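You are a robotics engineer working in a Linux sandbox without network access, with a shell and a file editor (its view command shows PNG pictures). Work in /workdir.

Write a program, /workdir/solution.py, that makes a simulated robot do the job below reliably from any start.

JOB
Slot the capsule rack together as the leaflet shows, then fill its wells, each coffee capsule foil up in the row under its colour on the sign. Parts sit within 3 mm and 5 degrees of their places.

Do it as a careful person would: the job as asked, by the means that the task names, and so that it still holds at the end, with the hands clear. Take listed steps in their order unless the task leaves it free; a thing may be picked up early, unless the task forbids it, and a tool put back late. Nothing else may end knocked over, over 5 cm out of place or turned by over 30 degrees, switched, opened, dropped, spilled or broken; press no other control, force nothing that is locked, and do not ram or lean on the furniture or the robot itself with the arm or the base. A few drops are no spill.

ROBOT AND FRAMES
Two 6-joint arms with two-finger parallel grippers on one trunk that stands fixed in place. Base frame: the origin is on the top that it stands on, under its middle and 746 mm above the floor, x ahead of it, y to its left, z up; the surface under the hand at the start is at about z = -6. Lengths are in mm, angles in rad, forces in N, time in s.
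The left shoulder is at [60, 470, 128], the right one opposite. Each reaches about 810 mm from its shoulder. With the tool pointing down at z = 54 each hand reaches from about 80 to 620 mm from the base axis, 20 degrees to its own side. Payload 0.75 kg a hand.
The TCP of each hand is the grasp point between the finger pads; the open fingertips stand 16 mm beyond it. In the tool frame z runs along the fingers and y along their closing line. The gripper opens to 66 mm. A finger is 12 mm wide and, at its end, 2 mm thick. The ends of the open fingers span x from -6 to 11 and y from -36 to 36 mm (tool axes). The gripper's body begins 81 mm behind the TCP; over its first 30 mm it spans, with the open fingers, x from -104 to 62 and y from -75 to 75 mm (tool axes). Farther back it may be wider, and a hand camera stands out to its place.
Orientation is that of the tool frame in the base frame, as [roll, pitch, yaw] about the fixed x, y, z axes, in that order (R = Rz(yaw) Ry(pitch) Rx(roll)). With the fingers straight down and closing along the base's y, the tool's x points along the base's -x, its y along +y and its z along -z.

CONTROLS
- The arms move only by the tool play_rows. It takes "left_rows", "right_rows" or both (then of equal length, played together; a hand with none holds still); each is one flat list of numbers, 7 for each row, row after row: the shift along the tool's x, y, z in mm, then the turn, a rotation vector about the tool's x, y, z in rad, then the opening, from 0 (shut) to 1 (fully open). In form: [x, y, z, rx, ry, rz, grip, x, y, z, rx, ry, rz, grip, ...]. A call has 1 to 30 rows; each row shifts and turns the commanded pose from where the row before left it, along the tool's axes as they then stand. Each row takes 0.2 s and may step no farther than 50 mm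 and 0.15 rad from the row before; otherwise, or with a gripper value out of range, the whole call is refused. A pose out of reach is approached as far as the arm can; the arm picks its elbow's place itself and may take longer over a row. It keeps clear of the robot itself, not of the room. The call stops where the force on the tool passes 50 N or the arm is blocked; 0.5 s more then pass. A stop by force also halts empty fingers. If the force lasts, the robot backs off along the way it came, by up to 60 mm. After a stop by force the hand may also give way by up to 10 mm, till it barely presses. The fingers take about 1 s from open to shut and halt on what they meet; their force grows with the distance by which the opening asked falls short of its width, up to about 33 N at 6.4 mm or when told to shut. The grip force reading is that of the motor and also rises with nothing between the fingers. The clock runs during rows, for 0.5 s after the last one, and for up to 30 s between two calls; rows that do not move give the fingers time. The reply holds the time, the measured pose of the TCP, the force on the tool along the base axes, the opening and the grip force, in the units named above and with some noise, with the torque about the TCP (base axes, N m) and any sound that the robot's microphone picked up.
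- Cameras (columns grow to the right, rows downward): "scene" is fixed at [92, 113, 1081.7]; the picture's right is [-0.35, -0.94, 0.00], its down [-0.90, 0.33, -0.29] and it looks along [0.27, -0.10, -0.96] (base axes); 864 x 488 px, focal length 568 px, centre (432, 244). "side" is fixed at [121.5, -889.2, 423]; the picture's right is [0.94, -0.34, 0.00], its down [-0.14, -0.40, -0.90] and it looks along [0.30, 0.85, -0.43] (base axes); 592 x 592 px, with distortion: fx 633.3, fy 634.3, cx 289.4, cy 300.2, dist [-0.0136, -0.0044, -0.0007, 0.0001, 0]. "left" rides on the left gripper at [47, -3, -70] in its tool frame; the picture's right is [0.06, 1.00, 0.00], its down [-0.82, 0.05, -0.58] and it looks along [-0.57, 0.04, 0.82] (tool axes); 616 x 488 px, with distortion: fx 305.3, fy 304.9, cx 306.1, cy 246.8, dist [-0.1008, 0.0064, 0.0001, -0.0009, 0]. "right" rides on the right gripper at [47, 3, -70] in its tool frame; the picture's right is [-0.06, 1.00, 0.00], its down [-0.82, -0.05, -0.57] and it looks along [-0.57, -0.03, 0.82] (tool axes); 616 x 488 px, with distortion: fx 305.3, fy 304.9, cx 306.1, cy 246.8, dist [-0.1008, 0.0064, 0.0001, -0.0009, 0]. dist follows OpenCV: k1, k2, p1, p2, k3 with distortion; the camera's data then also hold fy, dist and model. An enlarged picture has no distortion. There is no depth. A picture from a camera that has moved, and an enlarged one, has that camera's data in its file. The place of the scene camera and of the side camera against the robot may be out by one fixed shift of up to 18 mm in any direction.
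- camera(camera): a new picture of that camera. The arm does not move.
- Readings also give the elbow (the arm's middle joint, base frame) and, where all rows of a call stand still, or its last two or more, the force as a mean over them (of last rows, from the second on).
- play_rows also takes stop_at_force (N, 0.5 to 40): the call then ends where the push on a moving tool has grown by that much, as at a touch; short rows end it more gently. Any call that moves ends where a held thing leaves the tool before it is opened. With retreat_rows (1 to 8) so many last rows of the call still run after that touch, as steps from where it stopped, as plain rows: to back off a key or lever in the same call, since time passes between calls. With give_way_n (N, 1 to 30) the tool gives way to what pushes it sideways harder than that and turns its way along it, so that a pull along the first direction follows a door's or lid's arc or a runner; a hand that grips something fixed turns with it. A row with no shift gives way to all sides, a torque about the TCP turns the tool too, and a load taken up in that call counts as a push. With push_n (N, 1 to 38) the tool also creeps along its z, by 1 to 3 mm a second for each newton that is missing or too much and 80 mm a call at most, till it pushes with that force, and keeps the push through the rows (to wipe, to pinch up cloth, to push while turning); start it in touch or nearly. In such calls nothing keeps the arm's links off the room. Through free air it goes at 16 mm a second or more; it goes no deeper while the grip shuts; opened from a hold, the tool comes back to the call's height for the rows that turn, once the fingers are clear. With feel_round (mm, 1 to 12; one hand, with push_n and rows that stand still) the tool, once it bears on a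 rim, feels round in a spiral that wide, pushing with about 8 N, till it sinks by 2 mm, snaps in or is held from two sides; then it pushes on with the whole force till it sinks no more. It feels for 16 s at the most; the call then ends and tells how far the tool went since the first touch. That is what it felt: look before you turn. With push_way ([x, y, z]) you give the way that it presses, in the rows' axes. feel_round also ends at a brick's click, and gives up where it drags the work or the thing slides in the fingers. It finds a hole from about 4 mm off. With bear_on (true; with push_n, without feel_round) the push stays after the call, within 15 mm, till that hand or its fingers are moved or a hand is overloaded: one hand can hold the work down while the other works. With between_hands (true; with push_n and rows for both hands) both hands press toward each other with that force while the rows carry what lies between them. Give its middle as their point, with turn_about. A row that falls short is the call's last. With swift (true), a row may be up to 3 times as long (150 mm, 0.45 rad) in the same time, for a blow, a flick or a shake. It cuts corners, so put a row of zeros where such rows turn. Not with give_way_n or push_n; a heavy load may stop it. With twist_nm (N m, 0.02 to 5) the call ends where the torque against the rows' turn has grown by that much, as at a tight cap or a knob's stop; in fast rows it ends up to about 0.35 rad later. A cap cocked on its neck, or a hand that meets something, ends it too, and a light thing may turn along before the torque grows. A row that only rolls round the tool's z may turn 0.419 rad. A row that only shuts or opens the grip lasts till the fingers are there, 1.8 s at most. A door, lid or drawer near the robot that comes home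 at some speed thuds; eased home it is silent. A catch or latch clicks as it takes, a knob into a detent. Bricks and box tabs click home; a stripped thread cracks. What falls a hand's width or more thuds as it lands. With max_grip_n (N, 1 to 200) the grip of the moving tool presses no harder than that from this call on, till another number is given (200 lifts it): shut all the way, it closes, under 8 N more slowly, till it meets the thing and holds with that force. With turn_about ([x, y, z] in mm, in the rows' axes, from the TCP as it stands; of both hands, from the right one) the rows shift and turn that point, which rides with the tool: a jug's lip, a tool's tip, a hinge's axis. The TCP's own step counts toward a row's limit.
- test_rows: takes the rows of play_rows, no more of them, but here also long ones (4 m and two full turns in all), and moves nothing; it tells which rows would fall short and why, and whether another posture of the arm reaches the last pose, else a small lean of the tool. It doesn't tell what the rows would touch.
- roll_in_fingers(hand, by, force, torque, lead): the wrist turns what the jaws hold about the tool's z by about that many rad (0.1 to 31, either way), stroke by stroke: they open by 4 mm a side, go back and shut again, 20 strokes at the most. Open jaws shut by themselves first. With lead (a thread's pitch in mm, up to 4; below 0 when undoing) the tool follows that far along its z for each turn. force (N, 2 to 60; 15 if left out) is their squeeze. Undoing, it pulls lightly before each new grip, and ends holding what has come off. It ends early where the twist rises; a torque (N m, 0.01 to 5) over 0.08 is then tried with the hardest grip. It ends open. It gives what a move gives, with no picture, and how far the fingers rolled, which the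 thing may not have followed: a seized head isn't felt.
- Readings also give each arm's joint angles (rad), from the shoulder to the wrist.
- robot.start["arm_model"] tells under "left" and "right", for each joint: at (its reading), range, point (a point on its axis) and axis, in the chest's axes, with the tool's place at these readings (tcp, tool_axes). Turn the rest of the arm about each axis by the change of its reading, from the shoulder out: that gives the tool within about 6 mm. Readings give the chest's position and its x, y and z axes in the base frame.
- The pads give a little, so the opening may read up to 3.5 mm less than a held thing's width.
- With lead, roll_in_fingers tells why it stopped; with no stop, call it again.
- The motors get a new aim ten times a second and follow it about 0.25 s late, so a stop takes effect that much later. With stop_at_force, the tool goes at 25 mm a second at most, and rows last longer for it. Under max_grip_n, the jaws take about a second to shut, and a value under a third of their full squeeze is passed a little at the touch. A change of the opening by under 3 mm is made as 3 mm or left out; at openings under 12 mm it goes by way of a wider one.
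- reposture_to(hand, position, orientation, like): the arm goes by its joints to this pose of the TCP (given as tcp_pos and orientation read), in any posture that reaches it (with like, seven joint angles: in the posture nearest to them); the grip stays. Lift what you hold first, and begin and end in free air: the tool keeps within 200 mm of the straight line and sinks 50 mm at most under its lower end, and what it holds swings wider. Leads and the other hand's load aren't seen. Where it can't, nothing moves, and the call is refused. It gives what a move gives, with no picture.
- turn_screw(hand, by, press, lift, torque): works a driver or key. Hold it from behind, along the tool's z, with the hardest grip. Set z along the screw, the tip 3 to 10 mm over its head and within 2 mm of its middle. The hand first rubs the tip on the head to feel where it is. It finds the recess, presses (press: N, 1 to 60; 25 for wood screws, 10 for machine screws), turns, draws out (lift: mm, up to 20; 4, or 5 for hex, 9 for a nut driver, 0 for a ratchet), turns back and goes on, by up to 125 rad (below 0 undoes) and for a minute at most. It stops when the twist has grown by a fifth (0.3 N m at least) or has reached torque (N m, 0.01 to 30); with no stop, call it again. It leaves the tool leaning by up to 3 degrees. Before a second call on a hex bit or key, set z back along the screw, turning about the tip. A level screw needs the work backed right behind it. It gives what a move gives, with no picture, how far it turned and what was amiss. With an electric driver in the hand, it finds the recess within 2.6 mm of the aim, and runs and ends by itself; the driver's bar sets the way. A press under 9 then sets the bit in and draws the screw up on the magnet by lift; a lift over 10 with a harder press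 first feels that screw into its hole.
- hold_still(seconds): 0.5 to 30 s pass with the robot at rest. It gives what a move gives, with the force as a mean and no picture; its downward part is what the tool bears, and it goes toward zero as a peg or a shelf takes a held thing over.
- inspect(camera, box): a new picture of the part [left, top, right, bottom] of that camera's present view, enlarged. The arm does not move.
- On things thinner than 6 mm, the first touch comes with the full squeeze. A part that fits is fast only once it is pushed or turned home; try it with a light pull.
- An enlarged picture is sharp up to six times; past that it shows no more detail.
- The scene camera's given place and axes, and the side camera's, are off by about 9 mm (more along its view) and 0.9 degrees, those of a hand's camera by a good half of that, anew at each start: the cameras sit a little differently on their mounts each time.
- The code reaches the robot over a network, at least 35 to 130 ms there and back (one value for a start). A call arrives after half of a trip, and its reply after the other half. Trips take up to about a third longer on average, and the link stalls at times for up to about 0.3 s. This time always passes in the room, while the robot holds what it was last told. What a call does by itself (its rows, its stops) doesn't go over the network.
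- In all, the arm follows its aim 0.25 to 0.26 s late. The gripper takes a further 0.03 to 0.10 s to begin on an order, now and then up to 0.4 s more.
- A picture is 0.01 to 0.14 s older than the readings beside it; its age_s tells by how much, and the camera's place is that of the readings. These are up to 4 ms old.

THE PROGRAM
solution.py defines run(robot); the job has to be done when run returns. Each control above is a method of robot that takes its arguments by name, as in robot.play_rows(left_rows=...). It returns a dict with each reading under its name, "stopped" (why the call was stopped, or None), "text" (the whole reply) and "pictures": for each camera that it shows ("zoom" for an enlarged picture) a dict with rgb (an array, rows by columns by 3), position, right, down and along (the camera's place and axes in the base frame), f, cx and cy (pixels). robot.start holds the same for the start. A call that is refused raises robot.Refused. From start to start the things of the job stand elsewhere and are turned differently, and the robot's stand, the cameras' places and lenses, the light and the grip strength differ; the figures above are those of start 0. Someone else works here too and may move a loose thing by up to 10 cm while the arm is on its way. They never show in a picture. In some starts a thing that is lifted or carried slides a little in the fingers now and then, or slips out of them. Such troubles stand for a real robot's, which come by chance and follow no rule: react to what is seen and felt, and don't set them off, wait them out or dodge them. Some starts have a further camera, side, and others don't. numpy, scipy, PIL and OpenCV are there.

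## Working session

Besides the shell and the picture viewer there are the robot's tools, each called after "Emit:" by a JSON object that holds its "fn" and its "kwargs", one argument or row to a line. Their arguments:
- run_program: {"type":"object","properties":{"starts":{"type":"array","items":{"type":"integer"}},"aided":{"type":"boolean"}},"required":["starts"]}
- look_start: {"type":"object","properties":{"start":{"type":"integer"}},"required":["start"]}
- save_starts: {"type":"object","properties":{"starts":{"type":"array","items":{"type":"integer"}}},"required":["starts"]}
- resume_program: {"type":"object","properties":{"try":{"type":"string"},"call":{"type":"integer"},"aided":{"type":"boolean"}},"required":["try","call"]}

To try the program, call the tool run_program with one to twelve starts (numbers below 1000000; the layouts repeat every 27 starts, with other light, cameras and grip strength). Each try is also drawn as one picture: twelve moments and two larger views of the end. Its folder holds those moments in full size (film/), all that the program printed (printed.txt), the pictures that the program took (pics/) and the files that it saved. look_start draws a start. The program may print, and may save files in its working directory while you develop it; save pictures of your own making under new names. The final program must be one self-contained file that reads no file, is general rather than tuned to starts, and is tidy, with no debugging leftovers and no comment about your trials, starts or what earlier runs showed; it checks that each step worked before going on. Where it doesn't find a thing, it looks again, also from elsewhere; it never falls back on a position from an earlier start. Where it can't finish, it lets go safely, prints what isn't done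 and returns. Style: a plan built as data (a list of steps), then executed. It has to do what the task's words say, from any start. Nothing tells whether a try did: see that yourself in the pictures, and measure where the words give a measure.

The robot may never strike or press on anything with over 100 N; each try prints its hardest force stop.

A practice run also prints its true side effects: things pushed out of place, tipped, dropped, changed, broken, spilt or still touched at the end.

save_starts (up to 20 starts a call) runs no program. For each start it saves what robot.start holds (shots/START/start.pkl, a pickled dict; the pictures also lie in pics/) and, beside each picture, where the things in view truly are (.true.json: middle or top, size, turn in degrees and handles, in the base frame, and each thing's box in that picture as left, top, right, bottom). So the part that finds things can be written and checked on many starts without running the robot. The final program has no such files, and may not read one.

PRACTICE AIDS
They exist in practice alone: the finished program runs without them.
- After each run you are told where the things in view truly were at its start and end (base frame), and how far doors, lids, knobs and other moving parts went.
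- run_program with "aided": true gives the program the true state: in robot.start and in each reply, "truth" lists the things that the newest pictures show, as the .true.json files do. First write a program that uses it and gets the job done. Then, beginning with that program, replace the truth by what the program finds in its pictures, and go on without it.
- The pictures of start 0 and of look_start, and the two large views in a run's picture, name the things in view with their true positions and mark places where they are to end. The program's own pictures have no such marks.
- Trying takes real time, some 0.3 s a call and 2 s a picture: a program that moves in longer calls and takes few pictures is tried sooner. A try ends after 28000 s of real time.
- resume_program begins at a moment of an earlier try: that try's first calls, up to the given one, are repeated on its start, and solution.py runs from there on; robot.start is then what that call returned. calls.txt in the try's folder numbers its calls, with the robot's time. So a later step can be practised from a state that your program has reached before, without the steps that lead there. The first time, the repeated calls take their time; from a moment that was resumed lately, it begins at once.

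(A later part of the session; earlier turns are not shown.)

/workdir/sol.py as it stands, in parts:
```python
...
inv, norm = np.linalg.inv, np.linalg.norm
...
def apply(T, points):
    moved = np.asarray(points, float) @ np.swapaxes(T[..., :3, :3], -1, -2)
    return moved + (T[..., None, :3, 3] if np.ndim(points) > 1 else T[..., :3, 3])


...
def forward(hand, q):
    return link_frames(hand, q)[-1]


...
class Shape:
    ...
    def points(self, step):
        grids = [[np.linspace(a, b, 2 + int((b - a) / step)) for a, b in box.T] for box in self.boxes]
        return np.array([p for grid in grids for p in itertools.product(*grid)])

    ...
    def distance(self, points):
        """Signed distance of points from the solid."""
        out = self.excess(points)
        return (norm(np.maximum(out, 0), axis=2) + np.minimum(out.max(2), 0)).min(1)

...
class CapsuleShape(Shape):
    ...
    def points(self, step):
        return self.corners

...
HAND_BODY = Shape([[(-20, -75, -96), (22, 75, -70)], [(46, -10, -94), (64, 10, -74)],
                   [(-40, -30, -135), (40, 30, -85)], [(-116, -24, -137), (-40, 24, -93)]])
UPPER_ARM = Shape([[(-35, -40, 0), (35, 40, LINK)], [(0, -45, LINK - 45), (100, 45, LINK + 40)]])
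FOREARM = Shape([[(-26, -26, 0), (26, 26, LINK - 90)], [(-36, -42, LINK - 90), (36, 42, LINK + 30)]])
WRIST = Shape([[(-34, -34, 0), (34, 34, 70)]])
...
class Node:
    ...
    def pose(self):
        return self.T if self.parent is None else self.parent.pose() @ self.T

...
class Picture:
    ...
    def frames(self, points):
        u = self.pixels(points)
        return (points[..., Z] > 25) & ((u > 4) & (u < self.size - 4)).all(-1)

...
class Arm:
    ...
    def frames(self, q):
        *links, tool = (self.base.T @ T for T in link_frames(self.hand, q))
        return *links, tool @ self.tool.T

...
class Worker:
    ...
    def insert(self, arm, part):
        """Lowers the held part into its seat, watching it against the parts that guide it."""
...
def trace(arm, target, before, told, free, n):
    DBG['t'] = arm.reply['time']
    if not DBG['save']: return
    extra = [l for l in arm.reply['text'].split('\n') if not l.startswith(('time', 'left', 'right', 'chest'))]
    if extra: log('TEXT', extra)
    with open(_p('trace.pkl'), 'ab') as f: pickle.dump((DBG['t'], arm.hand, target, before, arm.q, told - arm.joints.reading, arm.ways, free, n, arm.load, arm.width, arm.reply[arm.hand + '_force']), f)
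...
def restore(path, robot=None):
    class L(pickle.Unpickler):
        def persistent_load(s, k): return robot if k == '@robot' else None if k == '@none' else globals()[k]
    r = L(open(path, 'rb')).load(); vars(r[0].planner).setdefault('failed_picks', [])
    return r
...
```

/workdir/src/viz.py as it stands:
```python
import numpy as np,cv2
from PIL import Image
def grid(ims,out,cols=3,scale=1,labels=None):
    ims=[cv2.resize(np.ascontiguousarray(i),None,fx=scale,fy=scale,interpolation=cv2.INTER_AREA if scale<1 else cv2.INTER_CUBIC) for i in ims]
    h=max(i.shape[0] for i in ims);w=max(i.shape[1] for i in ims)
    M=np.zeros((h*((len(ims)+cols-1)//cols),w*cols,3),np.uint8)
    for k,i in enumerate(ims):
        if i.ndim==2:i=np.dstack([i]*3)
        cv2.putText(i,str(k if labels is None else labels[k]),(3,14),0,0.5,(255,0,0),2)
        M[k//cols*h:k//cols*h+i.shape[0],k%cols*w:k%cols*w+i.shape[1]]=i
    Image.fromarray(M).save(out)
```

Emit:
{"fn": "run_program", "kwargs": {
  "starts": [107,250,251,252,253,254,255,256,257,258,259,260]
}}

```text
start 107: the program ran to its end; ended at 1178 s after 958 calls; force stops 0; side effects: none; picture: runs/028_start107/film.png
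truly, at the start (base frame, mm): slate foot middle [376.0, 44.0, 12.0], turned -2.0 degrees; stepped side middle [537.0, 314.0, 93.0], turned -90.0 degrees; stepped side middle [491.0, 314.0, 93.0], turned -90.0 degrees; cross rail middle [405.0, 315.0, 28.0], turned -90.0 degrees; flavour sign middle [447.0, 315.0, 44.0], turned -90.0 degrees; capsule shelf middle [331.0, 315.0, 13.0], turned -89.0 degrees; coffee capsule middle [395.0, -190.0, 17.0], turned -90.0 degrees; coffee capsule middle [395.0, -338.0, 17.0], turned 4.0 degrees; coffee capsule middle [395.0, -264.0, 17.0], turned -43.0 degrees; capsule shelf middle [197.0, 237.0, 11.0], turned -90.0 degrees; coffee capsule middle [536.0, -258.0, 17.0], turned -72.0 degrees; coffee capsule middle [540.0, -146.0, 17.0], turned 79.0 degrees; coffee capsule middle [463.0, -190.0, 17.0], turned 98.0 degrees; capsule shelf middle [323.0, -300.0, 13.0], turned -91.0 degrees; coffee capsule middle [462.0, -412.0, 17.0], turned -121.0 degrees; coffee capsule middle [394.0, -412.0, 17.0], turned 51.0 degrees
truly, at the end (base frame, mm): slate foot middle [376.0, 44.0, 12.0], turned -2.0 degrees; stepped side middle [471.0, 41.0, 89.0], turned 88.0 degrees; stepped side middle [281.0, 48.0, 89.0], turned 88.0 degrees; cross rail middle [376.0, 45.0, 75.0], turned 178.0 degrees; flavour sign middle [380.0, 149.0, 168.0], turned -2.0 degrees; capsule shelf middle [379.0, 113.0, 123.0], turned 178.0 degrees; coffee capsule middle [319.0, 116.0, 134.0], turned 13.0 degrees; coffee capsule middle [377.0, 61.0, 110.0], turned 152.0 degrees; coffee capsule middle [435.0, 8.0, 86.0], turned 94.0 degrees; capsule shelf middle [377.0, 61.0, 99.0], turned 178.0 degrees; coffee capsule middle [317.0, 63.0, 110.0], turned 2.0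 degrees; coffee capsule middle [380.0, 113.0, 134.0], turned 95.0 degrees; coffee capsule middle [437.0, 59.0, 110.0], turned -159.0 degrees; capsule shelf middle [375.0, 10.0, 75.0], turned 178.0 degrees; coffee capsule middle [313.0, -40.0, 62.0], turned -77.0 degrees; coffee capsule middle [376.0, 10.0, 86.0], turned -120.0 degrees
The rack is built and filled.

start 250: the program ran to its end; ended at 1169 s after 940 calls; force stops 0; side effects: none; picture: runs/028_start250/film.png
truly, at the start (base frame, mm): slate foot middle [340.0, 50.0, 10.0], turned -94.0 degrees; stepped side middle [532.0, 348.0, 91.0], turned -94.0 degrees; stepped side middle [486.0, 351.0, 91.0], turned -94.0 degrees; cross rail middle [400.0, 357.0, 26.0], turned -94.0 degrees; flavour sign middle [442.0, 354.0, 42.0], turned -94.0 degrees; capsule shelf middle [327.0, 362.0, 11.0], turned -93.0 degrees; coffee capsule middle [358.0, -146.0, 15.0], turned -94.0 degrees; coffee capsule middle [347.0, -294.0, 15.0], turned 0.0 degrees; coffee capsule middle [353.0, -220.0, 15.0], turned -47.0 degrees; capsule shelf middle [243.0, 363.0, 11.0], turned -96.0 degrees; coffee capsule middle [420.0, -225.0, 15.0], turned 141.0 degrees; coffee capsule middle [494.0, -156.0, 15.0], turned -78.0 degrees; coffee capsule middle [426.0, -151.0, 15.0], turned 94.0 degrees; capsule shelf middle [278.0, -251.0, 11.0], turned -95.0 degrees; coffee capsule middle [375.0, -421.0, 12.0], turned 71.0 degrees; coffee capsule middle [307.0, -416.0, 12.0], turned -139.0 degrees
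truly, at the end (base frame, mm): slate foot middle [340.0, 50.0, 10.0], turned -94.0 degrees; stepped side middle [333.0, -44.0, 87.0], turned -4.0 degrees; stepped side middle [347.0, 145.0, 87.0], turned -4.0 degrees; cross rail middle [341.0, 50.0, 73.0], turned 86.0 degrees; flavour sign middle [444.0, 43.0, 166.0], turned -94.0 degrees; capsule shelf middle [409.0, 46.0, 121.0], turned 86.0 degrees; coffee capsule middle [413.0, 106.0, 132.0], turned -57.0 degrees; coffee capsule middle [356.0, 49.0, 108.0], turned 87.0 degrees; coffee capsule middle [353.0, -10.0, 108.0], turned 5.0 degrees; capsule shelf middle [357.0, 49.0, 97.0], turned 86.0 degrees; coffee capsule middle [361.0, 109.0, 108.0], turned -162.0 degrees; coffee capsule middle [409.0, 46.0, 132.0], turned -129.0 degrees; coffee capsule middle [404.0, -13.0, 132.0], turned 19.0 degrees; capsule shelf middle [305.0, 53.0, 73.0], turned 86.0 degrees; coffee capsule middle [257.0, 118.0, 60.0], turned -147.0 degrees; coffee capsule middle [253.0, 57.0, 60.0], turned 44.0 degrees
The rack is built and filled.

start 251: the program ran to its end; ended at 1193 s after 963 calls; force stops 0; side effects: none; picture: runs/028_start251/film.png
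truly, at the start (base frame, mm): slate foot middle [348.0, 102.0, 11.0], turned -92.0 degrees; stepped side middle [532.0, 404.0, 92.0], turned -92.0 degrees; stepped side middle [486.0, 406.0, 92.0], turned -92.0 degrees; cross rail middle [400.0, 410.0, 27.0], turned -92.0 degrees; flavour sign middle [442.0, 408.0, 43.0], turned -92.0 degrees; capsule shelf middle [326.0, 413.0, 12.0], turned -91.0 degrees; coffee capsule middle [372.0, -94.0, 16.0], turned -92.0 degrees; coffee capsule middle [366.0, -242.0, 16.0], turned 2.0 degrees; coffee capsule middle [369.0, -168.0, 16.0], turned -45.0 degrees; capsule shelf middle [211.0, 404.0, 12.0], turned -89.0 degrees; coffee capsule middle [437.0, -171.0, 16.0], turned 143.0 degrees; coffee capsule middle [511.0, -26.0, 16.0], turned 106.0 degrees; coffee capsule middle [477.0, -96.0, 16.0], turned 54.0 degrees; capsule shelf middle [296.0, -201.0, 12.0], turned -93.0 degrees; coffee capsule middle [431.0, -319.0, 16.0], turned -123.0 degrees; coffee capsule middle [363.0, -316.0, 16.0], turned 49.0 degrees
truly, at the end (base frame, mm): slate foot middle [349.0, 102.0, 11.0], turned -92.0 degrees; stepped side middle [345.0, 7.0, 88.0], turned -3.0 degrees; stepped side middle [353.0, 197.0, 88.0], turned -3.0 degrees; cross rail middle [350.0, 102.0, 74.0], turned -92.0 degrees; flavour sign middle [453.0, 98.0, 167.0], turned -92.0 degrees; capsule shelf middle [417.0, 99.0, 122.0], turned 88.0 degrees; coffee capsule middle [419.0, 158.0, 133.0], turned -84.0 degrees; coffee capsule middle [366.0, 100.0, 109.0], turned 72.0 degrees; coffee capsule middle [364.0, 41.0, 109.0], turned 12.0 degrees; capsule shelf middle [366.0, 100.0, 98.0], turned 88.0 degrees; coffee capsule middle [369.0, 160.0, 109.0], turned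 -162.0 degrees; coffee capsule middle [418.0, 99.0, 133.0], turned 60.0 degrees; coffee capsule middle [415.0, 38.0, 133.0], turned -7.0 degrees; capsule shelf middle [314.0, 103.0, 74.0], turned 88.0 degrees; coffee capsule middle [265.0, 167.0, 61.0], turned -37.0 degrees; coffee capsule middle [314.0, 103.0, 85.0], turned 137.0 degrees
capsule 3 of the bottom shelf: the teal capsule 2 isn't where it was
The rack is built and filled.

start 252: the program ran to its end; ended at 1784 s after 1244 calls; force stops 0; side effects: none; picture: runs/028_start252/film.png
truly, at the start (base frame, mm): slate foot middle [465.0, 84.0, 6.0], turned -177.0 degrees; stepped side middle [540.0, 409.0, 87.0], turned -87.0 degrees; stepped side middle [494.0, 406.0, 87.0], turned -87.0 degrees; cross rail middle [409.0, 401.0, 22.0], turned -87.0 degrees; flavour sign middle [450.0, 404.0, 38.0], turned -87.0 degrees; capsule shelf middle [335.0, 397.0, 7.0], turned -85.0 degrees; coffee capsule middle [432.0, -103.0, 11.0], turned -87.0 degrees; coffee capsule middle [441.0, -251.0, 11.0], turned 7.0 degrees; coffee capsule middle [300.0, -37.0, 11.0], turned -148.0 degrees; capsule shelf middle [233.0, 422.0, 7.0], turned -105.0 degrees; coffee capsule middle [470.0, -181.0, 11.0], turned -80.0 degrees; coffee capsule middle [568.0, -95.0, 11.0], turned -71.0 degrees; coffee capsule middle [500.0, -99.0, 11.0], turned 101.0 degrees; capsule shelf middle [367.0, -217.0, 7.0], turned -88.0 degrees; coffee capsule middle [368.0, -384.0, 8.0], turned 143.0 degrees; coffee capsule middle [446.0, -325.0, 11.0], turned 54.0 degrees
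truly, at the end (base frame, mm): slate foot middle [465.0, 84.0, 6.0], turned -177.0 degrees; stepped side middle [560.0, 89.0, 83.0], turned -87.0 degrees; stepped side middle [371.0, 78.0, 83.0], turned -87.0 degrees; cross rail middle [465.0, 82.0, 69.0], turned -177.0 degrees; flavour sign middle [471.0, -20.0, 162.0], turned -177.0 degrees; capsule shelf middle [469.0, 15.0, 117.0], turned 3.0 degrees; coffee capsule middle [529.0, 18.0, 128.0], turned -68.0 degrees; coffee capsule middle [467.0, 67.0, 104.0], turned -10.0 degrees; coffee capsule middle [410.0, 11.0, 128.0], turned 174.0 degrees; capsule shelf middle [467.0, 67.0, 93.0], turned 3.0 degrees; coffee capsule middle [527.0, 70.0, 104.0], turned 136.0 degrees; coffee capsule middle [469.0, 15.0, 128.0], turned 114.0 degrees; coffee capsule middle [407.0, 63.0, 104.0], turned 136.0 degrees; capsule shelf middle [463.0, 119.0, 69.0], turned 3.0 degrees; coffee capsule middle [520.0, 174.0, 56.0], turned 142.0 degrees; coffee capsule middle [464.0, 118.0, 80.0], turned 47.0 degrees
The rack is built and filled.

start 253: the program ran to its end; ended at 1195 s after 917 calls; force stops 0; side effects: none; picture: runs/028_start253/film.png
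truly, at the start (base frame, mm): slate foot middle [358.0, -8.0, 8.0], turned -93.0 degrees; stepped side middle [543.0, 294.0, 89.0], turned -93.0 degrees; stepped side middle [497.0, 296.0, 89.0], turned -93.0 degrees; cross rail middle [411.0, 300.0, 24.0], turned -93.0 degrees; flavour sign middle [453.0, 298.0, 40.0], turned -93.0 degrees; capsule shelf middle [337.0, 304.0, 9.0], turned -91.0 degrees; coffee capsule middle [382.0, -204.0, 13.0], turned -93.0 degrees; coffee capsule middle [375.0, -352.0, 13.0], turned 1.0 degrees; coffee capsule middle [224.0, -217.0, 13.0], turned 52.0 degrees; capsule shelf middle [199.0, 247.0, 9.0], turned 130.0 degrees; coffee capsule middle [446.0, -281.0, 13.0], turned 142.0 degrees; coffee capsule middle [517.0, -210.0, 13.0], turned -77.0 degrees; coffee capsule middle [450.0, -207.0, 13.0], turned 95.0 degrees; capsule shelf middle [305.0, -311.0, 9.0], turned -94.0 degrees; coffee capsule middle [440.0, -429.0, 13.0], turned -124.0 degrees; coffee capsule middle [372.0, -426.0, 13.0], turned 48.0 degrees
truly, at the end (base frame, mm): slate foot middle [358.0, -8.0, 8.0], turned -93.0 degrees; stepped side middle [355.0, -102.0, 85.0], turned -3.0 degrees; stepped side middle [363.0, 88.0, 85.0], turned -3.0 degrees; cross rail middle [360.0, -7.0, 72.0], turned -93.0 degrees; flavour sign middle [463.0, -12.0, 164.0], turned -93.0 degrees; capsule shelf middle [375.0, -8.0, 95.0], turned 88.0 degrees; coffee capsule middle [430.0, 49.0, 130.0], turned 161.0 degrees; coffee capsule middle [376.0, -8.0, 106.0], turned -107.0 degrees; coffee capsule middle [373.0, -68.0, 106.0], turned -155.0 degrees; capsule shelf middle [324.0, -5.0, 71.0], turned -93.0 degrees; coffee capsule middle [378.0, 52.0, 106.0], turned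 -146.0 degrees; coffee capsule middle [428.0, -11.0, 130.0], turned -123.0 degrees; coffee capsule middle [425.0, -71.0, 130.0], turned 19.0 degrees; capsule shelf middle [428.0, -10.0, 119.0], turned 87.0 degrees; coffee capsule middle [275.0, 57.0, 58.0], turned 159.0 degrees; coffee capsule middle [324.0, -5.0, 82.0], turned 177.0 degrees
The rack is built and filled.

start 254: the program ran to its end; ended at 1699 s after 1229 calls; force stops 0; side effects: none; picture: runs/028_start254/film.png
truly, at the start (base frame, mm): slate foot middle [338.0, 69.0, 13.0], turned -178.0 degrees; stepped side middle [523.0, 356.0, 94.0], turned -84.0 degrees; stepped side middle [477.0, 351.0, 94.0], turned -84.0 degrees; cross rail middle [391.0, 342.0, 29.0], turned -84.0 degrees; flavour sign middle [433.0, 347.0, 45.0], turned -84.0 degrees; capsule shelf middle [318.0, 334.0, 14.0], turned -82.0 degrees; coffee capsule middle [440.0, -161.0, 18.0], turned -84.0 degrees; coffee capsule middle [570.0, -61.0, 18.0], turned 32.0 degrees; coffee capsule middle [448.0, -234.0, 18.0], turned -37.0 degrees; capsule shelf middle [68.0, 297.0, 6.0], turned -18.0 degrees; coffee capsule middle [516.0, -227.0, 18.0], turned 151.0 degrees; coffee capsule middle [575.0, -146.0, 18.0], turned -68.0 degrees; coffee capsule middle [507.0, -153.0, 18.0], turned 104.0 degrees; capsule shelf middle [380.0, -278.0, 14.0], turned -85.0 degrees; coffee capsule middle [532.0, -374.0, 18.0], turned -115.0 degrees; coffee capsule middle [590.0, -288.0, 18.0], turned 94.0 degrees
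truly, at the end (base frame, mm): slate foot middle [338.0, 69.0, 13.0], turned -178.0 degrees; stepped side middle [243.0, 66.0, 90.0], turned -88.0 degrees; stepped side middle [433.0, 72.0, 90.0], turned -88.0 degrees; cross rail middle [338.0, 68.0, 76.0], turned -178.0 degrees; flavour sign middle [342.0, -35.0, 169.0], turned -178.0 degrees; capsule shelf middle [340.0, 1.0, 124.0], turned 2.0 degrees; coffee capsule middle [399.0, 3.0, 135.0], turned -165.0 degrees; coffee capsule middle [339.0, 1.0, 135.0], turned 18.0 degrees; coffee capsule middle [280.0, -1.0, 135.0], turned -111.0 degrees; capsule shelf middle [339.0, 54.0, 100.0], turned -178.0 degrees; coffee capsule middle [399.0, 56.0, 111.0], turned 120.0 degrees; coffee capsule middle [339.0, 54.0, 111.0], turned 5.0 degrees; coffee capsule middle [279.0, 52.0, 111.0], turned -168.0 degrees; capsule shelf middle [334.0, 156.0, 52.0], turned -178.0 degrees; coffee capsule middle [397.0, 106.0, 87.0], turned -129.0 degrees; coffee capsule middle [337.0, 104.0, 87.0], turned 81.0 degrees
second shelf: the left arm was stopped: stopped in row 9 (left hand): the held thing left the tool; the commanded pose is now the measured one
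second shelf: the left arm was stopped: stopped in row 4 (left hand): the held thing left the tool; the commanded pose is now the measured one
third shelf: the left arm was stopped: stopped in row 4 (left hand): the held thing left the tool; the commanded pose is now the measured one
The rack is built and filled.

start 255: the program ran to its end; ended at 1721 s after 1243 calls; force stops 0; side effects: none; picture: runs/028_start255/film.png
truly, at the start (base frame, mm): slate foot middle [453.0, 84.0, 13.0], turned 175.0 degrees; stepped side middle [573.0, 334.0, 94.0], turned -95.0 degrees; stepped side middle [527.0, 338.0, 94.0], turned -95.0 degrees; cross rail middle [442.0, 345.0, 29.0], turned -95.0 degrees; flavour sign middle [483.0, 342.0, 45.0], turned -95.0 degrees; capsule shelf middle [368.0, 351.0, 14.0], turned -93.0 degrees; coffee capsule middle [370.0, -101.0, 18.0], turned 111.0 degrees; coffee capsule middle [188.0, -114.0, 15.0], turned -12.0 degrees; coffee capsule middle [386.0, -231.0, 18.0], turned -48.0 degrees; capsule shelf middle [224.0, 259.0, 13.0], turned 69.0 degrees; coffee capsule middle [383.0, -304.0, 18.0], turned -158.0 degrees; coffee capsule middle [534.0, -150.0, 18.0], turned -174.0 degrees; coffee capsule middle [460.0, -163.0, 18.0], turned 93.0 degrees; capsule shelf middle [311.0, -261.0, 14.0], turned -96.0 degrees; coffee capsule middle [441.0, -384.0, 18.0], turned -126.0 degrees; coffee capsule middle [373.0, -379.0, 18.0], turned 46.0 degrees
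truly, at the end (base frame, mm): slate foot middle [453.0, 84.0, 13.0], turned 175.0 degrees; stepped side middle [547.0, 76.0, 90.0], turned -94.0 degrees; stepped side middle [358.0, 91.0, 90.0], turned -94.0 degrees; cross rail middle [453.0, 82.0, 76.0], turned -5.0 degrees; flavour sign middle [445.0, -21.0, 169.0], turned 175.0 degrees; capsule shelf middle [447.0, 15.0, 124.0], turned -5.0 degrees; coffee capsule middle [508.0, 10.0, 135.0], turned -134.0 degrees; coffee capsule middle [448.0, 14.0, 135.0], turned 56.0 degrees; coffee capsule middle [396.0, 123.0, 87.0], turned 110.0 degrees; capsule shelf middle [452.0, 68.0, 100.0], turned 175.0 degrees; coffee capsule middle [516.0, 114.0, 87.0], turned 32.0 degrees; coffee capsule middle [452.0, 68.0, 111.0], turned -58.0 degrees; coffee capsule middle [392.0, 72.0, 111.0], turned 167.0 degrees; capsule shelf middle [456.0, 119.0, 76.0], turned 175.0 degrees; coffee capsule middle [519.0, 166.0, 63.0], turned 92.0 degrees; coffee capsule middle [456.0, 119.0, 87.0], turned -95.0 degrees
top shelf: the shelf 1 isn't where it was
capsule 2 of the top shelf: the orange capsule 2 isn't where it was
The rack is built and filled.

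start 256: the program ran to its end; ended at 1619 s after 1169 calls; force stops 0; side effects: none; picture: runs/028_start256/film.png
truly, at the start (base frame, mm): slate foot middle [424.0, 10.0, 14.0], turned -80.0 degrees; stepped side middle [541.0, 290.0, 95.0], turned -91.0 degrees; stepped side middle [495.0, 291.0, 95.0], turned -91.0 degrees; cross rail middle [409.0, 292.0, 30.0], turned -91.0 degrees; flavour sign middle [451.0, 291.0, 46.0], turned -91.0 degrees; capsule shelf middle [335.0, 293.0, 15.0], turned -89.0 degrees; coffee capsule middle [396.0, -213.0, 19.0], turned -91.0 degrees; coffee capsule middle [394.0, -361.0, 19.0], turned 3.0 degrees; coffee capsule middle [395.0, -287.0, 19.0], turned -44.0 degrees; capsule shelf middle [153.0, 208.0, 11.0], turned -67.0 degrees; coffee capsule middle [463.0, -288.0, 19.0], turned 144.0 degrees; coffee capsule middle [532.0, -215.0, 19.0], turned -75.0 degrees; coffee capsule middle [464.0, -214.0, 19.0], turned 97.0 degrees; capsule shelf middle [322.0, -322.0, 15.0], turned -92.0 degrees; coffee capsule middle [442.0, -466.0, 19.0], turned 12.0 degrees; coffee capsule middle [354.0, -491.0, 15.0], turned 131.0 degrees
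truly, at the end (base frame, mm): slate foot middle [425.0, 11.0, 14.0], turned -80.0 degrees; stepped side middle [442.0, -83.0, 91.0], turned 10.0 degrees; stepped side middle [409.0, 104.0, 91.0], turned 10.0 degrees; cross rail middle [426.0, 11.0, 77.0], turned -80.0 degrees; flavour sign middle [527.0, 29.0, 170.0], turned 100.0 degrees; capsule shelf middle [492.0, 22.0, 125.0], turned 100.0 degrees; coffee capsule middle [481.0, 81.0, 136.0], turned -123.0 degrees; coffee capsule middle [441.0, 14.0, 112.0], turned 102.0 degrees; coffee capsule middle [453.0, -45.0, 112.0], turned 40.0 degrees; capsule shelf middle [441.0, 14.0, 101.0], turned 100.0 degrees; coffee capsule middle [431.0, 73.0, 112.0], turned -129.0 degrees; coffee capsule middle [492.0, 23.0, 136.0], turned -50.0 degrees; coffee capsule middle [503.0, -37.0, 136.0], turned 34.0 degrees; capsule shelf middle [390.0, 5.0, 77.0], turned 100.0 degrees; coffee capsule middle [328.0, 55.0, 64.0], turned 133.0 degrees; coffee capsule middle [339.0, -4.0, 64.0], turned -70.0 degrees
right side: the right arm was stopped: stopped in row 5 (right hand): the held thing left the tool; the commanded pose is now the measured one
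sign: the left arm was stopped: stopped in row 5 (left hand): the held thing left the tool; the commanded pose is now the measured one
second shelf: the left arm was stopped: stopped in row 6 (left hand): the held thing left the tool; the commanded pose is now the measured one
capsule 2 of the top shelf: the right arm was stopped: stopped in row 17 (right hand): the held thing left the tool; the commanded pose is now the measured one
capsule 2 of the top shelf: the right arm was stopped: stopped in row 10 (right hand): the held thing left the tool; the commanded pose is now the measured one
The rack is built and filled.

start 257: the program ran to its end; ended at 1190 s after 937 calls; force stops 0; side effects: none; picture: runs/028_start257/film.png
truly, at the start (base frame, mm): slate foot middle [340.0, 24.0, 14.0], turned -78.0 degrees; stepped side middle [535.0, 329.0, 95.0], turned -90.0 degrees; stepped side middle [489.0, 329.0, 95.0], turned -90.0 degrees; cross rail middle [403.0, 330.0, 30.0], turned -90.0 degrees; flavour sign middle [445.0, 329.0, 46.0], turned -90.0 degrees; capsule shelf middle [329.0, 330.0, 15.0], turned -89.0 degrees; coffee capsule middle [393.0, -175.0, 19.0], turned -90.0 degrees; coffee capsule middle [392.0, -323.0, 19.0], turned 4.0 degrees; coffee capsule middle [393.0, -249.0, 19.0], turned -43.0 degrees; capsule shelf middle [229.0, 379.0, 15.0], turned 89.0 degrees; coffee capsule middle [461.0, -250.0, 19.0], turned 145.0 degrees; coffee capsule middle [531.0, -131.0, 19.0], turned 117.0 degrees; coffee capsule middle [461.0, -176.0, 19.0], turned 98.0 degrees; capsule shelf middle [320.0, -285.0, 15.0], turned -91.0 degrees; coffee capsule middle [460.0, -398.0, 19.0], turned -121.0 degrees; coffee capsule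 middle [392.0, -397.0, 19.0], turned 51.0 degrees
truly, at the end (base frame, mm): slate foot middle [340.0, 24.0, 14.0], turned -78.0 degrees; stepped side middle [360.0, -69.0, 91.0], turned 12.0 degrees; stepped side middle [321.0, 117.0, 91.0], turned 12.0 degrees; cross rail middle [342.0, 25.0, 77.0], turned 102.0 degrees; flavour sign middle [443.0, 45.0, 170.0], turned -78.0 degrees; capsule shelf middle [407.0, 38.0, 125.0], turned 102.0 degrees; coffee capsule middle [395.0, 97.0, 136.0], turned -152.0 degrees; coffee capsule middle [356.0, 27.0, 112.0], turned 91.0 degrees; coffee capsule middle [369.0, -32.0, 112.0], turned -118.0 degrees; capsule shelf middle [255.0, 7.0, 53.0], turned -78.0 degrees; coffee capsule middle [344.0, 86.0, 112.0], turned 96.0 degrees; coffee capsule middle [407.0, 38.0, 136.0], turned 101.0 degrees; coffee capsule middle [419.0, -21.0, 136.0], turned 49.0 degrees; capsule shelf middle [356.0, 27.0, 101.0], turned 102.0 degrees; coffee capsule middle [242.0, 66.0, 64.0], turned -171.0 degrees; coffee capsule middle [306.0, 17.0, 88.0], turned -43.0 degrees
The rack is built and filled.

start 258: the program ran to its end; ended at 1153 s after 931 calls; force stops 0; side effects: none; picture: runs/028_start258/film.png
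truly, at the start (base frame, mm): slate foot middle [455.0, 55.0, 8.0], turned -95.0 degrees; stepped side middle [563.0, 374.0, 89.0], turned -90.0 degrees; stepped side middle [517.0, 374.0, 89.0], turned -90.0 degrees; cross rail middle [431.0, 373.0, 24.0], turned -90.0 degrees; flavour sign middle [473.0, 373.0, 40.0], turned -90.0 degrees; capsule shelf middle [357.0, 372.0, 9.0], turned -88.0 degrees; coffee capsule middle [427.0, -132.0, 13.0], turned -90.0 degrees; coffee capsule middle [428.0, -280.0, 13.0], turned 4.0 degrees; coffee capsule middle [427.0, -206.0, 13.0], turned -43.0 degrees; capsule shelf middle [188.0, 321.0, 7.0], turned -164.0 degrees; coffee capsule middle [271.0, -63.0, 13.0], turned -48.0 degrees; coffee capsule middle [563.0, -131.0, 13.0], turned -74.0 degrees; coffee capsule middle [495.0, -132.0, 13.0], turned 98.0 degrees; capsule shelf middle [356.0, -243.0, 9.0], turned -91.0 degrees; coffee capsule middle [496.0, -354.0, 13.0], turned -121.0 degrees; coffee capsule middle [428.0, -354.0, 13.0], turned 51.0 degrees
truly, at the end (base frame, mm): slate foot middle [455.0, 55.0, 8.0], turned -95.0 degrees; stepped side middle [447.0, -39.0, 85.0], turned -5.0 degrees; stepped side middle [464.0, 150.0, 85.0], turned -5.0 degrees; cross rail middle [457.0, 55.0, 71.0], turned -95.0 degrees; flavour sign middle [559.0, 45.0, 164.0], turned -95.0 degrees; capsule shelf middle [524.0, 49.0, 119.0], turned 85.0 degrees; coffee capsule middle [477.0, 114.0, 106.0], turned -76.0 degrees; coffee capsule middle [471.0, 54.0, 106.0], turned 71.0 degrees; coffee capsule middle [466.0, -5.0, 106.0], turned -115.0 degrees; capsule shelf middle [471.0, 54.0, 95.0], turned 85.0 degrees; coffee capsule middle [529.0, 108.0, 130.0], turned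 7.0 degrees; coffee capsule middle [524.0, 48.0, 130.0], turned -121.0 degrees; coffee capsule middle [519.0, -11.0, 130.0], turned 34.0 degrees; capsule shelf middle [420.0, 58.0, 71.0], turned 85.0 degrees; coffee capsule middle [374.0, 123.0, 58.0], turned -39.0 degrees; coffee capsule middle [420.0, 59.0, 82.0], turned 138.0 degrees
The rack is built and filled.

start 259: the program ran to its end; ended at 1166 s after 934 calls; force stops 0; side effects: none; picture: runs/028_start259/film.png
truly, at the start (base frame, mm): slate foot middle [342.0, 106.0, 6.0], turned 3.0 degrees; stepped side middle [497.0, 367.0, 87.0], turned -91.0 degrees; stepped side middle [451.0, 367.0, 87.0], turned -91.0 degrees; cross rail middle [365.0, 369.0, 22.0], turned -91.0 degrees; flavour sign middle [407.0, 368.0, 38.0], turned -91.0 degrees; capsule shelf middle [291.0, 370.0, 7.0], turned -89.0 degrees; coffee capsule middle [349.0, -136.0, 11.0], turned -91.0 degrees; coffee capsule middle [347.0, -284.0, 11.0], turned 3.0 degrees; coffee capsule middle [190.0, -66.0, 11.0], turned 148.0 degrees; capsule shelf middle [129.0, 316.0, 6.0], turned -179.0 degrees; coffee capsule middle [416.0, -211.0, 11.0], turned 144.0 degrees; coffee capsule middle [485.0, -138.0, 11.0], turned -75.0 degrees; coffee capsule middle [417.0, -137.0, 11.0], turned 97.0 degrees; capsule shelf middle [276.0, -245.0, 7.0], turned -92.0 degrees; coffee capsule middle [414.0, -359.0, 11.0], turned -122.0 degrees; coffee capsule middle [346.0, -358.0, 11.0], turned 50.0 degrees
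truly, at the end (base frame, mm): slate foot middle [342.0, 106.0, 6.0], turned 3.0 degrees; stepped side middle [437.0, 111.0, 83.0], turned 93.0 degrees; stepped side middle [247.0, 102.0, 83.0], turned 93.0 degrees; cross rail middle [342.0, 107.0, 69.0], turned -177.0 degrees; flavour sign middle [337.0, 210.0, 162.0], turned 3.0 degrees; capsule shelf middle [339.0, 175.0, 117.0], turned -177.0 degrees; coffee capsule middle [278.0, 172.0, 128.0], turned 12.0 degrees; coffee capsule middle [341.0, 123.0, 104.0], turned 156.0 degrees; coffee capsule middle [399.0, 178.0, 128.0], turned -41.0 degrees; capsule shelf middle [342.0, 122.0, 93.0], turned -177.0 degrees; coffee capsule middle [282.0, 120.0, 104.0], turned -111.0 degrees; coffee capsule middle [339.0, 174.0, 128.0], turned 32.0 degrees; coffee capsule middle [402.0, 125.0, 104.0], turned 85.0 degrees; capsule shelf middle [344.0, 70.0, 69.0], turned -177.0 degrees; coffee capsule middle [288.0, 17.0, 56.0], turned 42.0 degrees; coffee capsule middle [345.0, 70.0, 80.0], turned -127.0 degrees
The rack is built and filled.

start 260: the program ran to its end; ended at 1747 s after 1232 calls; force stops 0; side effects: none; picture: runs/028_start260/film.png
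truly, at the start (base frame, mm): slate foot middle [395.0, 41.0, 9.0], turned 169.0 degrees; stepped side middle [535.0, 310.0, 90.0], turned -92.0 degrees; stepped side middle [489.0, 312.0, 90.0], turned -92.0 degrees; cross rail middle [403.0, 316.0, 25.0], turned -92.0 degrees; flavour sign middle [445.0, 314.0, 41.0], turned -92.0 degrees; capsule shelf middle [329.0, 319.0, 10.0], turned -91.0 degrees; coffee capsule middle [376.0, -189.0, 14.0], turned -92.0 degrees; coffee capsule middle [370.0, -337.0, 14.0], turned 2.0 degrees; coffee capsule middle [373.0, -263.0, 14.0], turned -45.0 degrees; capsule shelf middle [80.0, 248.0, 2.0], turned 97.0 degrees; coffee capsule middle [441.0, -265.0, 14.0], turned 143.0 degrees; coffee capsule middle [512.0, -194.0, 14.0], turned -76.0 degrees; coffee capsule middle [434.0, -200.0, 14.0], turned 176.0 degrees; capsule shelf middle [300.0, -296.0, 10.0], turned -93.0 degrees; coffee capsule middle [436.0, -413.0, 14.0], turned -123.0 degrees; coffee capsule middle [368.0, -411.0, 14.0], turned 49.0 degrees
truly, at the end (base frame, mm): slate foot middle [396.0, 40.0, 9.0], turned 169.0 degrees; stepped side middle [303.0, 59.0, 86.0], turned -101.0 degrees; stepped side middle [489.0, 21.0, 86.0], turned -101.0 degrees; cross rail middle [395.0, 39.0, 73.0], turned -11.0 degrees; flavour sign middle [375.0, -62.0, 165.0], turned 169.0 degrees; capsule shelf middle [382.0, -27.0, 120.0], turned -12.0 degrees; coffee capsule middle [441.0, -39.0, 131.0], turned -94.0 degrees; coffee capsule middle [393.0, 24.0, 107.0], turned -87.0 degrees; coffee capsule middle [334.0, 36.0, 107.0], turned -89.0 degrees; capsule shelf middle [393.0, 24.0, 96.0], turned -12.0 degrees; coffee capsule middle [452.0, 11.0, 107.0],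 turned 128.0 degrees; coffee capsule middle [383.0, -27.0, 131.0], turned -76.0 degrees; coffee capsule middle [323.0, -15.0, 131.0], turned -92.0 degrees; capsule shelf middle [403.0, 74.0, 72.0], turned -11.0 degrees; coffee capsule middle [472.0, 113.0, 59.0], turned 151.0 degrees; coffee capsule middle [403.0, 74.0, 83.0], turned 69.0 degrees
capsule 1 of the top shelf: the left arm did not get where it was sent
capsule 1 of the top shelf: there is no clear way for the left arm
The rack is built and filled.
```

```bash
cd /workdir && cp -r p p_028; ./fin '028_*' && ./offs '028_*' | tail -8; ./rec '028_start256' 48;  ./rec '028_start260' 12
```

```text
028_start256 18_0 [ -0.7   0.5   1.1 -10.   91.5 -18.4]
028_start256 20_0 [  0.6  -0.1  -0.1 -76.2 -64.1  19.4]
028_start257 22_0 [ -0.3  -0.1   0.6  68.2 -16.6  -2.3]
028_start258 21_0 [  0.7   0.8  -1.9  56.6 -57.2   7.2]
028_start259 24_0 [-0.3  0.8 -0.   0.6 74.4  4.3]
028_start260 17_0 [ -0.4   0.4   0.2 -22.4  78.9 -21.3]
028_start260 20_0 [-0.9  0.9 -0.4  7.6 69.6  0.1]
144 xy z tilt at 50/90/100% [[0.6, 1.1, 1.9], [0.4, 1.1, 2.3], [23.1, 60.3, 99.6]]
== 028_start256
 247.3 TROUBLE the right arm was stopped: stopped in row 5 (right hand): the held thing le
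 247.3 = 5_1r 142
 262.0 found side 2 at [117.3 -13.7 78.8] [-0. 0. 1.] 0.68 72
 262.0 found side 2 at [116.8 -13.6 78.3] [-0. 0. 1.] 0.68 77
 274.8 found side 2 at [130.1 -33.5 97.6] [-0.3 -0.5 0.8] 0.67 78
 280.9 = 5_1 158
 280.9 PICK right
 297.6 INSERT right side 2
 328.8 = 6_0 205
 328.8 PICK left
 353.6 INSERT left rail
 387.7 = 7_0 259
 387.7 PICK left
 411.4 INSERT left sign
 411.4 TROUBLE the left arm was stopped: stopped in row 5 (left hand): the held thing left
 411.4 = 7_1r 273
 422.2 found sign at [440.4 270.6 21.] [0. -1. 0.] 0.77 130
 422.2 found sign at [440.5 270.6 21.] [-0. 1. 0.] 0.74 135
 433.3 found sign at [446.6 265.3 21.2] [0. -1. 0.] 0.80 136
 437.7 = 7_1 289
 437.7 PICK left
 452.7 HANDOVER left sign [2.5 0. 23. 0. -0. 0.] [206.7 -94.7 187.2 -478.1 1167.8 -1942.7]
 484.8 PUT right sign [272.6 -196.8 37.1]
 498.0 PICK left
 520.0 INSERT left sign
 556.9 = 8_0 384
 556.9 PICK left
 578.1 INSERT left shelf 2
 616.0 = 9_0 428
 616.0 PICK left
 641.8 TROUBLE the left arm was stopped: stopped in row 6 (left hand): the held thing left
 641.8 = 9_1r 442
 654.9 found shelf 4 at [152.3 209.3 5.9] [0. 0. 1.] 0.76 201
 654.9 found shelf 4 at [154.3 208.3 9.5] [0. 0. 1.] 0.77 206
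 667.1 found shelf 4 at [154.8 207.3 9.9] [0. -0. -1.] 0.89 207
 671.3 = 9_1 458
 671.3 PICK left
 684.7 INSERT left shelf 4
 723.0 = 10_0 505
 723.0 PICK right
 750.9 INSERT right shelf 3
 788.7 = 11_0 552
 788.7 PICK right
 816.9 INSERT right shelf 1
 846.5 = 12_0 594
 852.1 = 13_0 596
 852.1 PICK right
 872.7 INSERT right purple c 4
== 028_start260
 645.4 TROUBLE the left arm did not get where it was sent
 645.4 = 13_1r 484
 659.8 found purple c 4 at [380. -188. 13.5] [0. 0. 1.] 0.96 237
 659.8 found purple c 4 at [380. -188.7 14.4] [0. 0. 1.] 0.96 242
 675.7 found purple c 4 at [380.6 -188.6 14.4] [-0. -0. 1.] 0.78 243
 684.4 = 13_1 500
 684.4 PICK left
 684.4 TROUBLE there is no clear way for the left arm
 684.4 = 14_0r 500
 684.4 found purple c 4 at [380. -188.6 14.4] [0. 0. 1.] 0.96 246
 684.4 found purple c 4 at [380. -188.5 14.4] [0. 0. 1.] 0.96 251
 704.2 found purple c 4 at [380.3 -188.5 14.4] [-0. -0. 1.] 0.79 252
```

View /tmp/a.png

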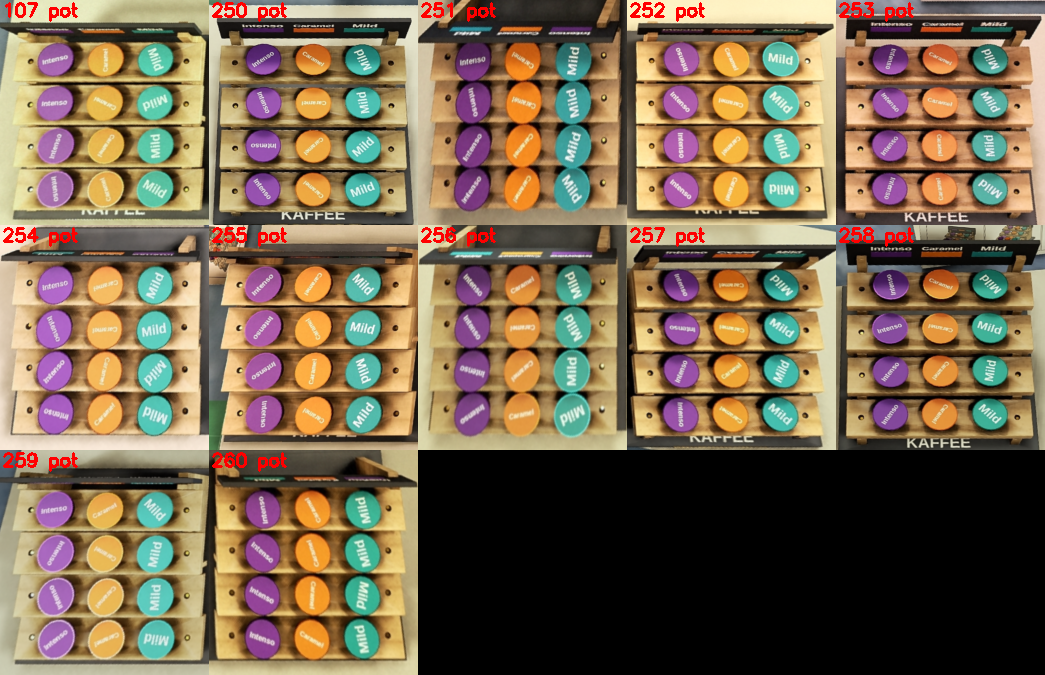

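```bash
cd /workdir && ./lg 028_start260 620 660 | head -20; ./lg 028_start260 684 720 | grep -v "found\|present" | head; cat tr.py | head -30; python - <<'E'
import pickle,sys
sys.path.insert(0,'src')
from dbg import *
f=open('runs/028_start260/trace.pkl','rb')
np.set_printoptions(precision=2,suppress=True)
while True:
    try:r=pickle.load(f)
    except EOFError:break
    if 622<r[0]<655: print(r[0],r[1],'tgt',r[2],'before',r[3],'q',r[4],r[8],forward(r[1],r[2])[:3,3],r[11])
E
```

```text
 620.8 off [-0.2 0.6 -0.4 -8.4 3.4 -4.6]
 620.8 ===== 12_0 reading the sign cpu 66 calls 471
 624.5 sign ['purple', 'orange', 'teal']
 624.5 ===== 13_0 c 1 of the top shelf cpu 66 calls 473
 624.5 PICK left purple c 4 [-3.7 3.7 19.2 -342.2 -826.2 -733.9] at [ 379.5 -187.5 13.5]
 632.1 tight route 0.7
 639.0 present {'purple c 2': [93, 88], 'orange c 2': [92, 86], 'teal c 1': [97, 83], 'teal c 4': [98, 83]}
 640.8 TEXT ['the left forearm leant on something, up to 19 N']
 642.0 TEXT ['the left forearm leant on something, up to 19 N']
 642.8 TEXT ['the left forearm leant on something, up to 17 N']
 643.6 TEXT ['the left forearm leant on something, up to 18 N']
 643.6 steer 2 [15. 8.5 12.5 -19.5 28. 6.6]
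 645.4 TEXT ['the left forearm leant on something, up to 23 N']
 645.4 TROUBLE the left arm did not get where it was sent
 645.4 ===== 13_1r c 1 of the top shelf cpu 68 calls 484
 645.4 tight route 0.7
 659.8 found purple c 4 at [380. -188. 13.5] [0. 0. 1.] 0.96 237
 659.8 present {'foot': [76], 'holder': [94], 'purple c 1': [93], 'purple c 2': [90], 'purple c 3': [91], 'purple c 4': [98], 'orange c 1': [92], 'ora
 659.8 found purple c 4 at [380. -188.7 14.4] [0. 0. 1.] 0.96 242
 684.4 ===== 13_1 c 1 of the top shelf cpu 86 calls 500
 684.4 PICK left purple c 4 [-3.7 3.7 19.2 -342.2 -826.2 -733.9] at [ 380.1 -188.6 14.4]
 684.4 TROUBLE there is no clear way for the left arm
 684.4 ===== 14_0r c 2 of the top shelf cpu 88 calls 500
 713.5 ===== 14_0 c 2 of the top shelf cpu 106 calls 513
 713.5 PICK right orange c 2 [0.8 0.4 20.8 45.7 -170.5 522.3] at [ 515.5 -193.4 14.4]
import json,glob
def truth(s):
    T={}
    for f in sorted(glob.glob(f'shots/{s}/pics/*.true.json')):
        for t in json.load(open(f))['things']:
            T[(t['name'],tuple(t['centre']))]=t
    return list(T.values())
if __name__=='__main__':
  import pickle
  for s in range(30):
    T=truth(s); d=pickle.load(open(f'shots/{s}/start.pkl','rb'))
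    f=lambda n:' '.join('(%d,%d,%d|%d%s)'%(*t['centre'],t['yaw'],'/t%d'%t['tilt'] if t['tilt'] else '') for t in T if t['name']==n)
    print(s,list(d['pictures']).__len__(),'F',f('slate foot'),'S',f('stepped side'),'R',f('cross rail'),'G',f('flavour sign'))
    print('    SH',f('capsule shelf'),'C',sum(t['name']=='coffee capsule' for t in T),[(t['centre'],t['tilt']) for t in T if t['name']=='coffee capsule' and t['tilt']], {t['name'] for t in T}-{'slate foot','stepped side','cross rail','flavour sign','capsule shelf','coffee capsule'})
  print({(t['name'],tuple(t['size'])) for s in range(40) for t in truth(s)})
  print({k for s in range(40) for t in truth(s) for k in t})
624.5 left tgt [-0.71  0.15  1.42 -0.67  1.04 -1.91] before [-0.8   0.42  1.42 -0.01  1.29 -2.17] q [-0.71  0.14  1.43 -0.67  1.03 -1.9 ] 12 [371.75  58.65 282.33] [5.3, -4.4, 1.2]
632.1 right tgt [-0.9 -0.7  1.8  0.   1.6  0. ] before [ 1.06  0.44  0.7  -0.08  1.55 -0.46] q [-0.92 -0.71  1.81  0.01  1.59 -0.02] 28 [ 187.66 -630.88  351.55] [3.3, -2.6, 5.1]
639.0 left tgt [-1.23  1.06  0.53  0.55  0.83 -0.74] before [-0.71  0.14  1.43 -0.67  1.03 -1.9 ] q [-1.23  1.07  0.52  0.55  0.83 -0.74] 30 [ 376.4  -185.59   89.64] [0.6, -3.7, 1.7]
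640.8 left tgt [-1.23  1.08  0.61  0.6   0.73 -0.82] before [-1.23  1.07  0.53  0.55  0.83 -0.74] q [-1.23  1.05  0.63  0.61  0.72 -0.83] 4 [ 376.48 -185.95   48.92] [1.8, -9.7, 5.2]
642.0 left tgt [-1.22  1.08  0.64  0.61  0.71 -0.83] before [-1.23  1.05  0.64  0.61  0.71 -0.83] q [-1.23  1.05  0.63  0.6   0.72 -0.82] 0 [ 376.35 -185.55   48.61] [-5.2, 10.7, 5.4]
642.8 left tgt [-1.22  1.08  0.63  0.6   0.72 -0.82] before [-1.23  1.05  0.63  0.6   0.72 -0.82] q [-1.23  1.05  0.64  0.61  0.71 -0.83] 0 [ 376.34 -185.54   48.62] [-5.3, 11.1, 6.0]
643.6 left tgt [-1.22  1.08  0.64  0.61  0.71 -0.83] before [-1.23  1.05  0.64  0.61  0.71 -0.83] q [-1.23  1.06  0.61  0.6   0.72 -0.83] 0 [ 376.51 -185.82   48.58] [-6.2, 12.2, 6.3]
645.4 left tgt [-1.22  1.1   0.63  0.62  0.71 -0.84] before [-1.23  1.06  0.61  0.6   0.72 -0.83] q [-1.24  1.07  0.62  0.63  0.71 -0.85] 6 [ 376.69 -186.1    36.55] [-6.2, 11.3, 6.6]
```

```bash
cd /workdir && grep -H "TEXT" runs/02[1-8]_*/log.txt runs/01[5-9]*/log.txt | sed 's/runs.//; s/.log.txt: */ /' | sed -E 's/ [0-9.]+ TEXT/ /; s/up to [0-9]+ N//; s/row [0-9]+//; s/[0-9]+\.[0-9]+//g' | grep -v "thud\|left the tool" | sort | uniq -c | cut -c1-170 | head -30; cat > t65.py <<'E'
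import pickle,sys
sys.path.insert(0,'src')
from dbg import *
wk=restore('runs/028_start260/s/13_1r.pkl')[0];w=wk.world;arm=w.arms[0]
_,upper,fore,_,wrist,_,tool=arm.frames(arm.q)
print(arm.q)
for nm,T,sh in(('upper',upper,UPPER_ARM),('fore',fore,FOREARM),('wrist',wrist,WRIST),('hand',tool,HAND_BODY)):
    P=sh.points(4)
    for t in w.things:
        d=t.shape.distance(apply(inv(t.pose())@T,P))
        if d.min()<35: print(nm,t.name,d.min().round(1),P[d.argmin()],apply(T,P[d.argmin()]), 'coarse',t.shape.distance(apply(inv(t.pose())@T,sh.points(45))).min().round(1))
E
python t65.py
```

```text
      5 015_start11  ['stops so far: 1, the hardest at 51 N']
      2 015_start16  ['stops so far: 1, the hardest at 52 N']
      5 028_start260  ['the left forearm leant on something, ']
[-1.24  1.07  0.62  0.63  0.71 -0.85]
fore sign -2.7 [ 17.05  38.18 264.19] [273.39 -40.2  169.05] coarse 9.6
fore side 2 -2.4 [ 24.63  42.   275.81] [280.37 -49.06 160.12] coarse 8.5
fore shelf 2 23.7 [ 36.    42.   260.32] [274.97 -33.22 150.69] coarse 24.6
wrist sign 8.3 [34. 34.  0.] [282.67 -53.42 183.38] coarse 8.3
wrist side 2 10.4 [34.   22.67  7.78] [278.2  -59.76 172.03] coarse 17.6
hand sign 30.8 [ -8.55  75.   -96.  ] [363.13 -90.36 123.13] coarse 32.2
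hand side 2 30.9 [  40.   30. -135.] [287.7  -84.07 109.95] coarse 30.9
```

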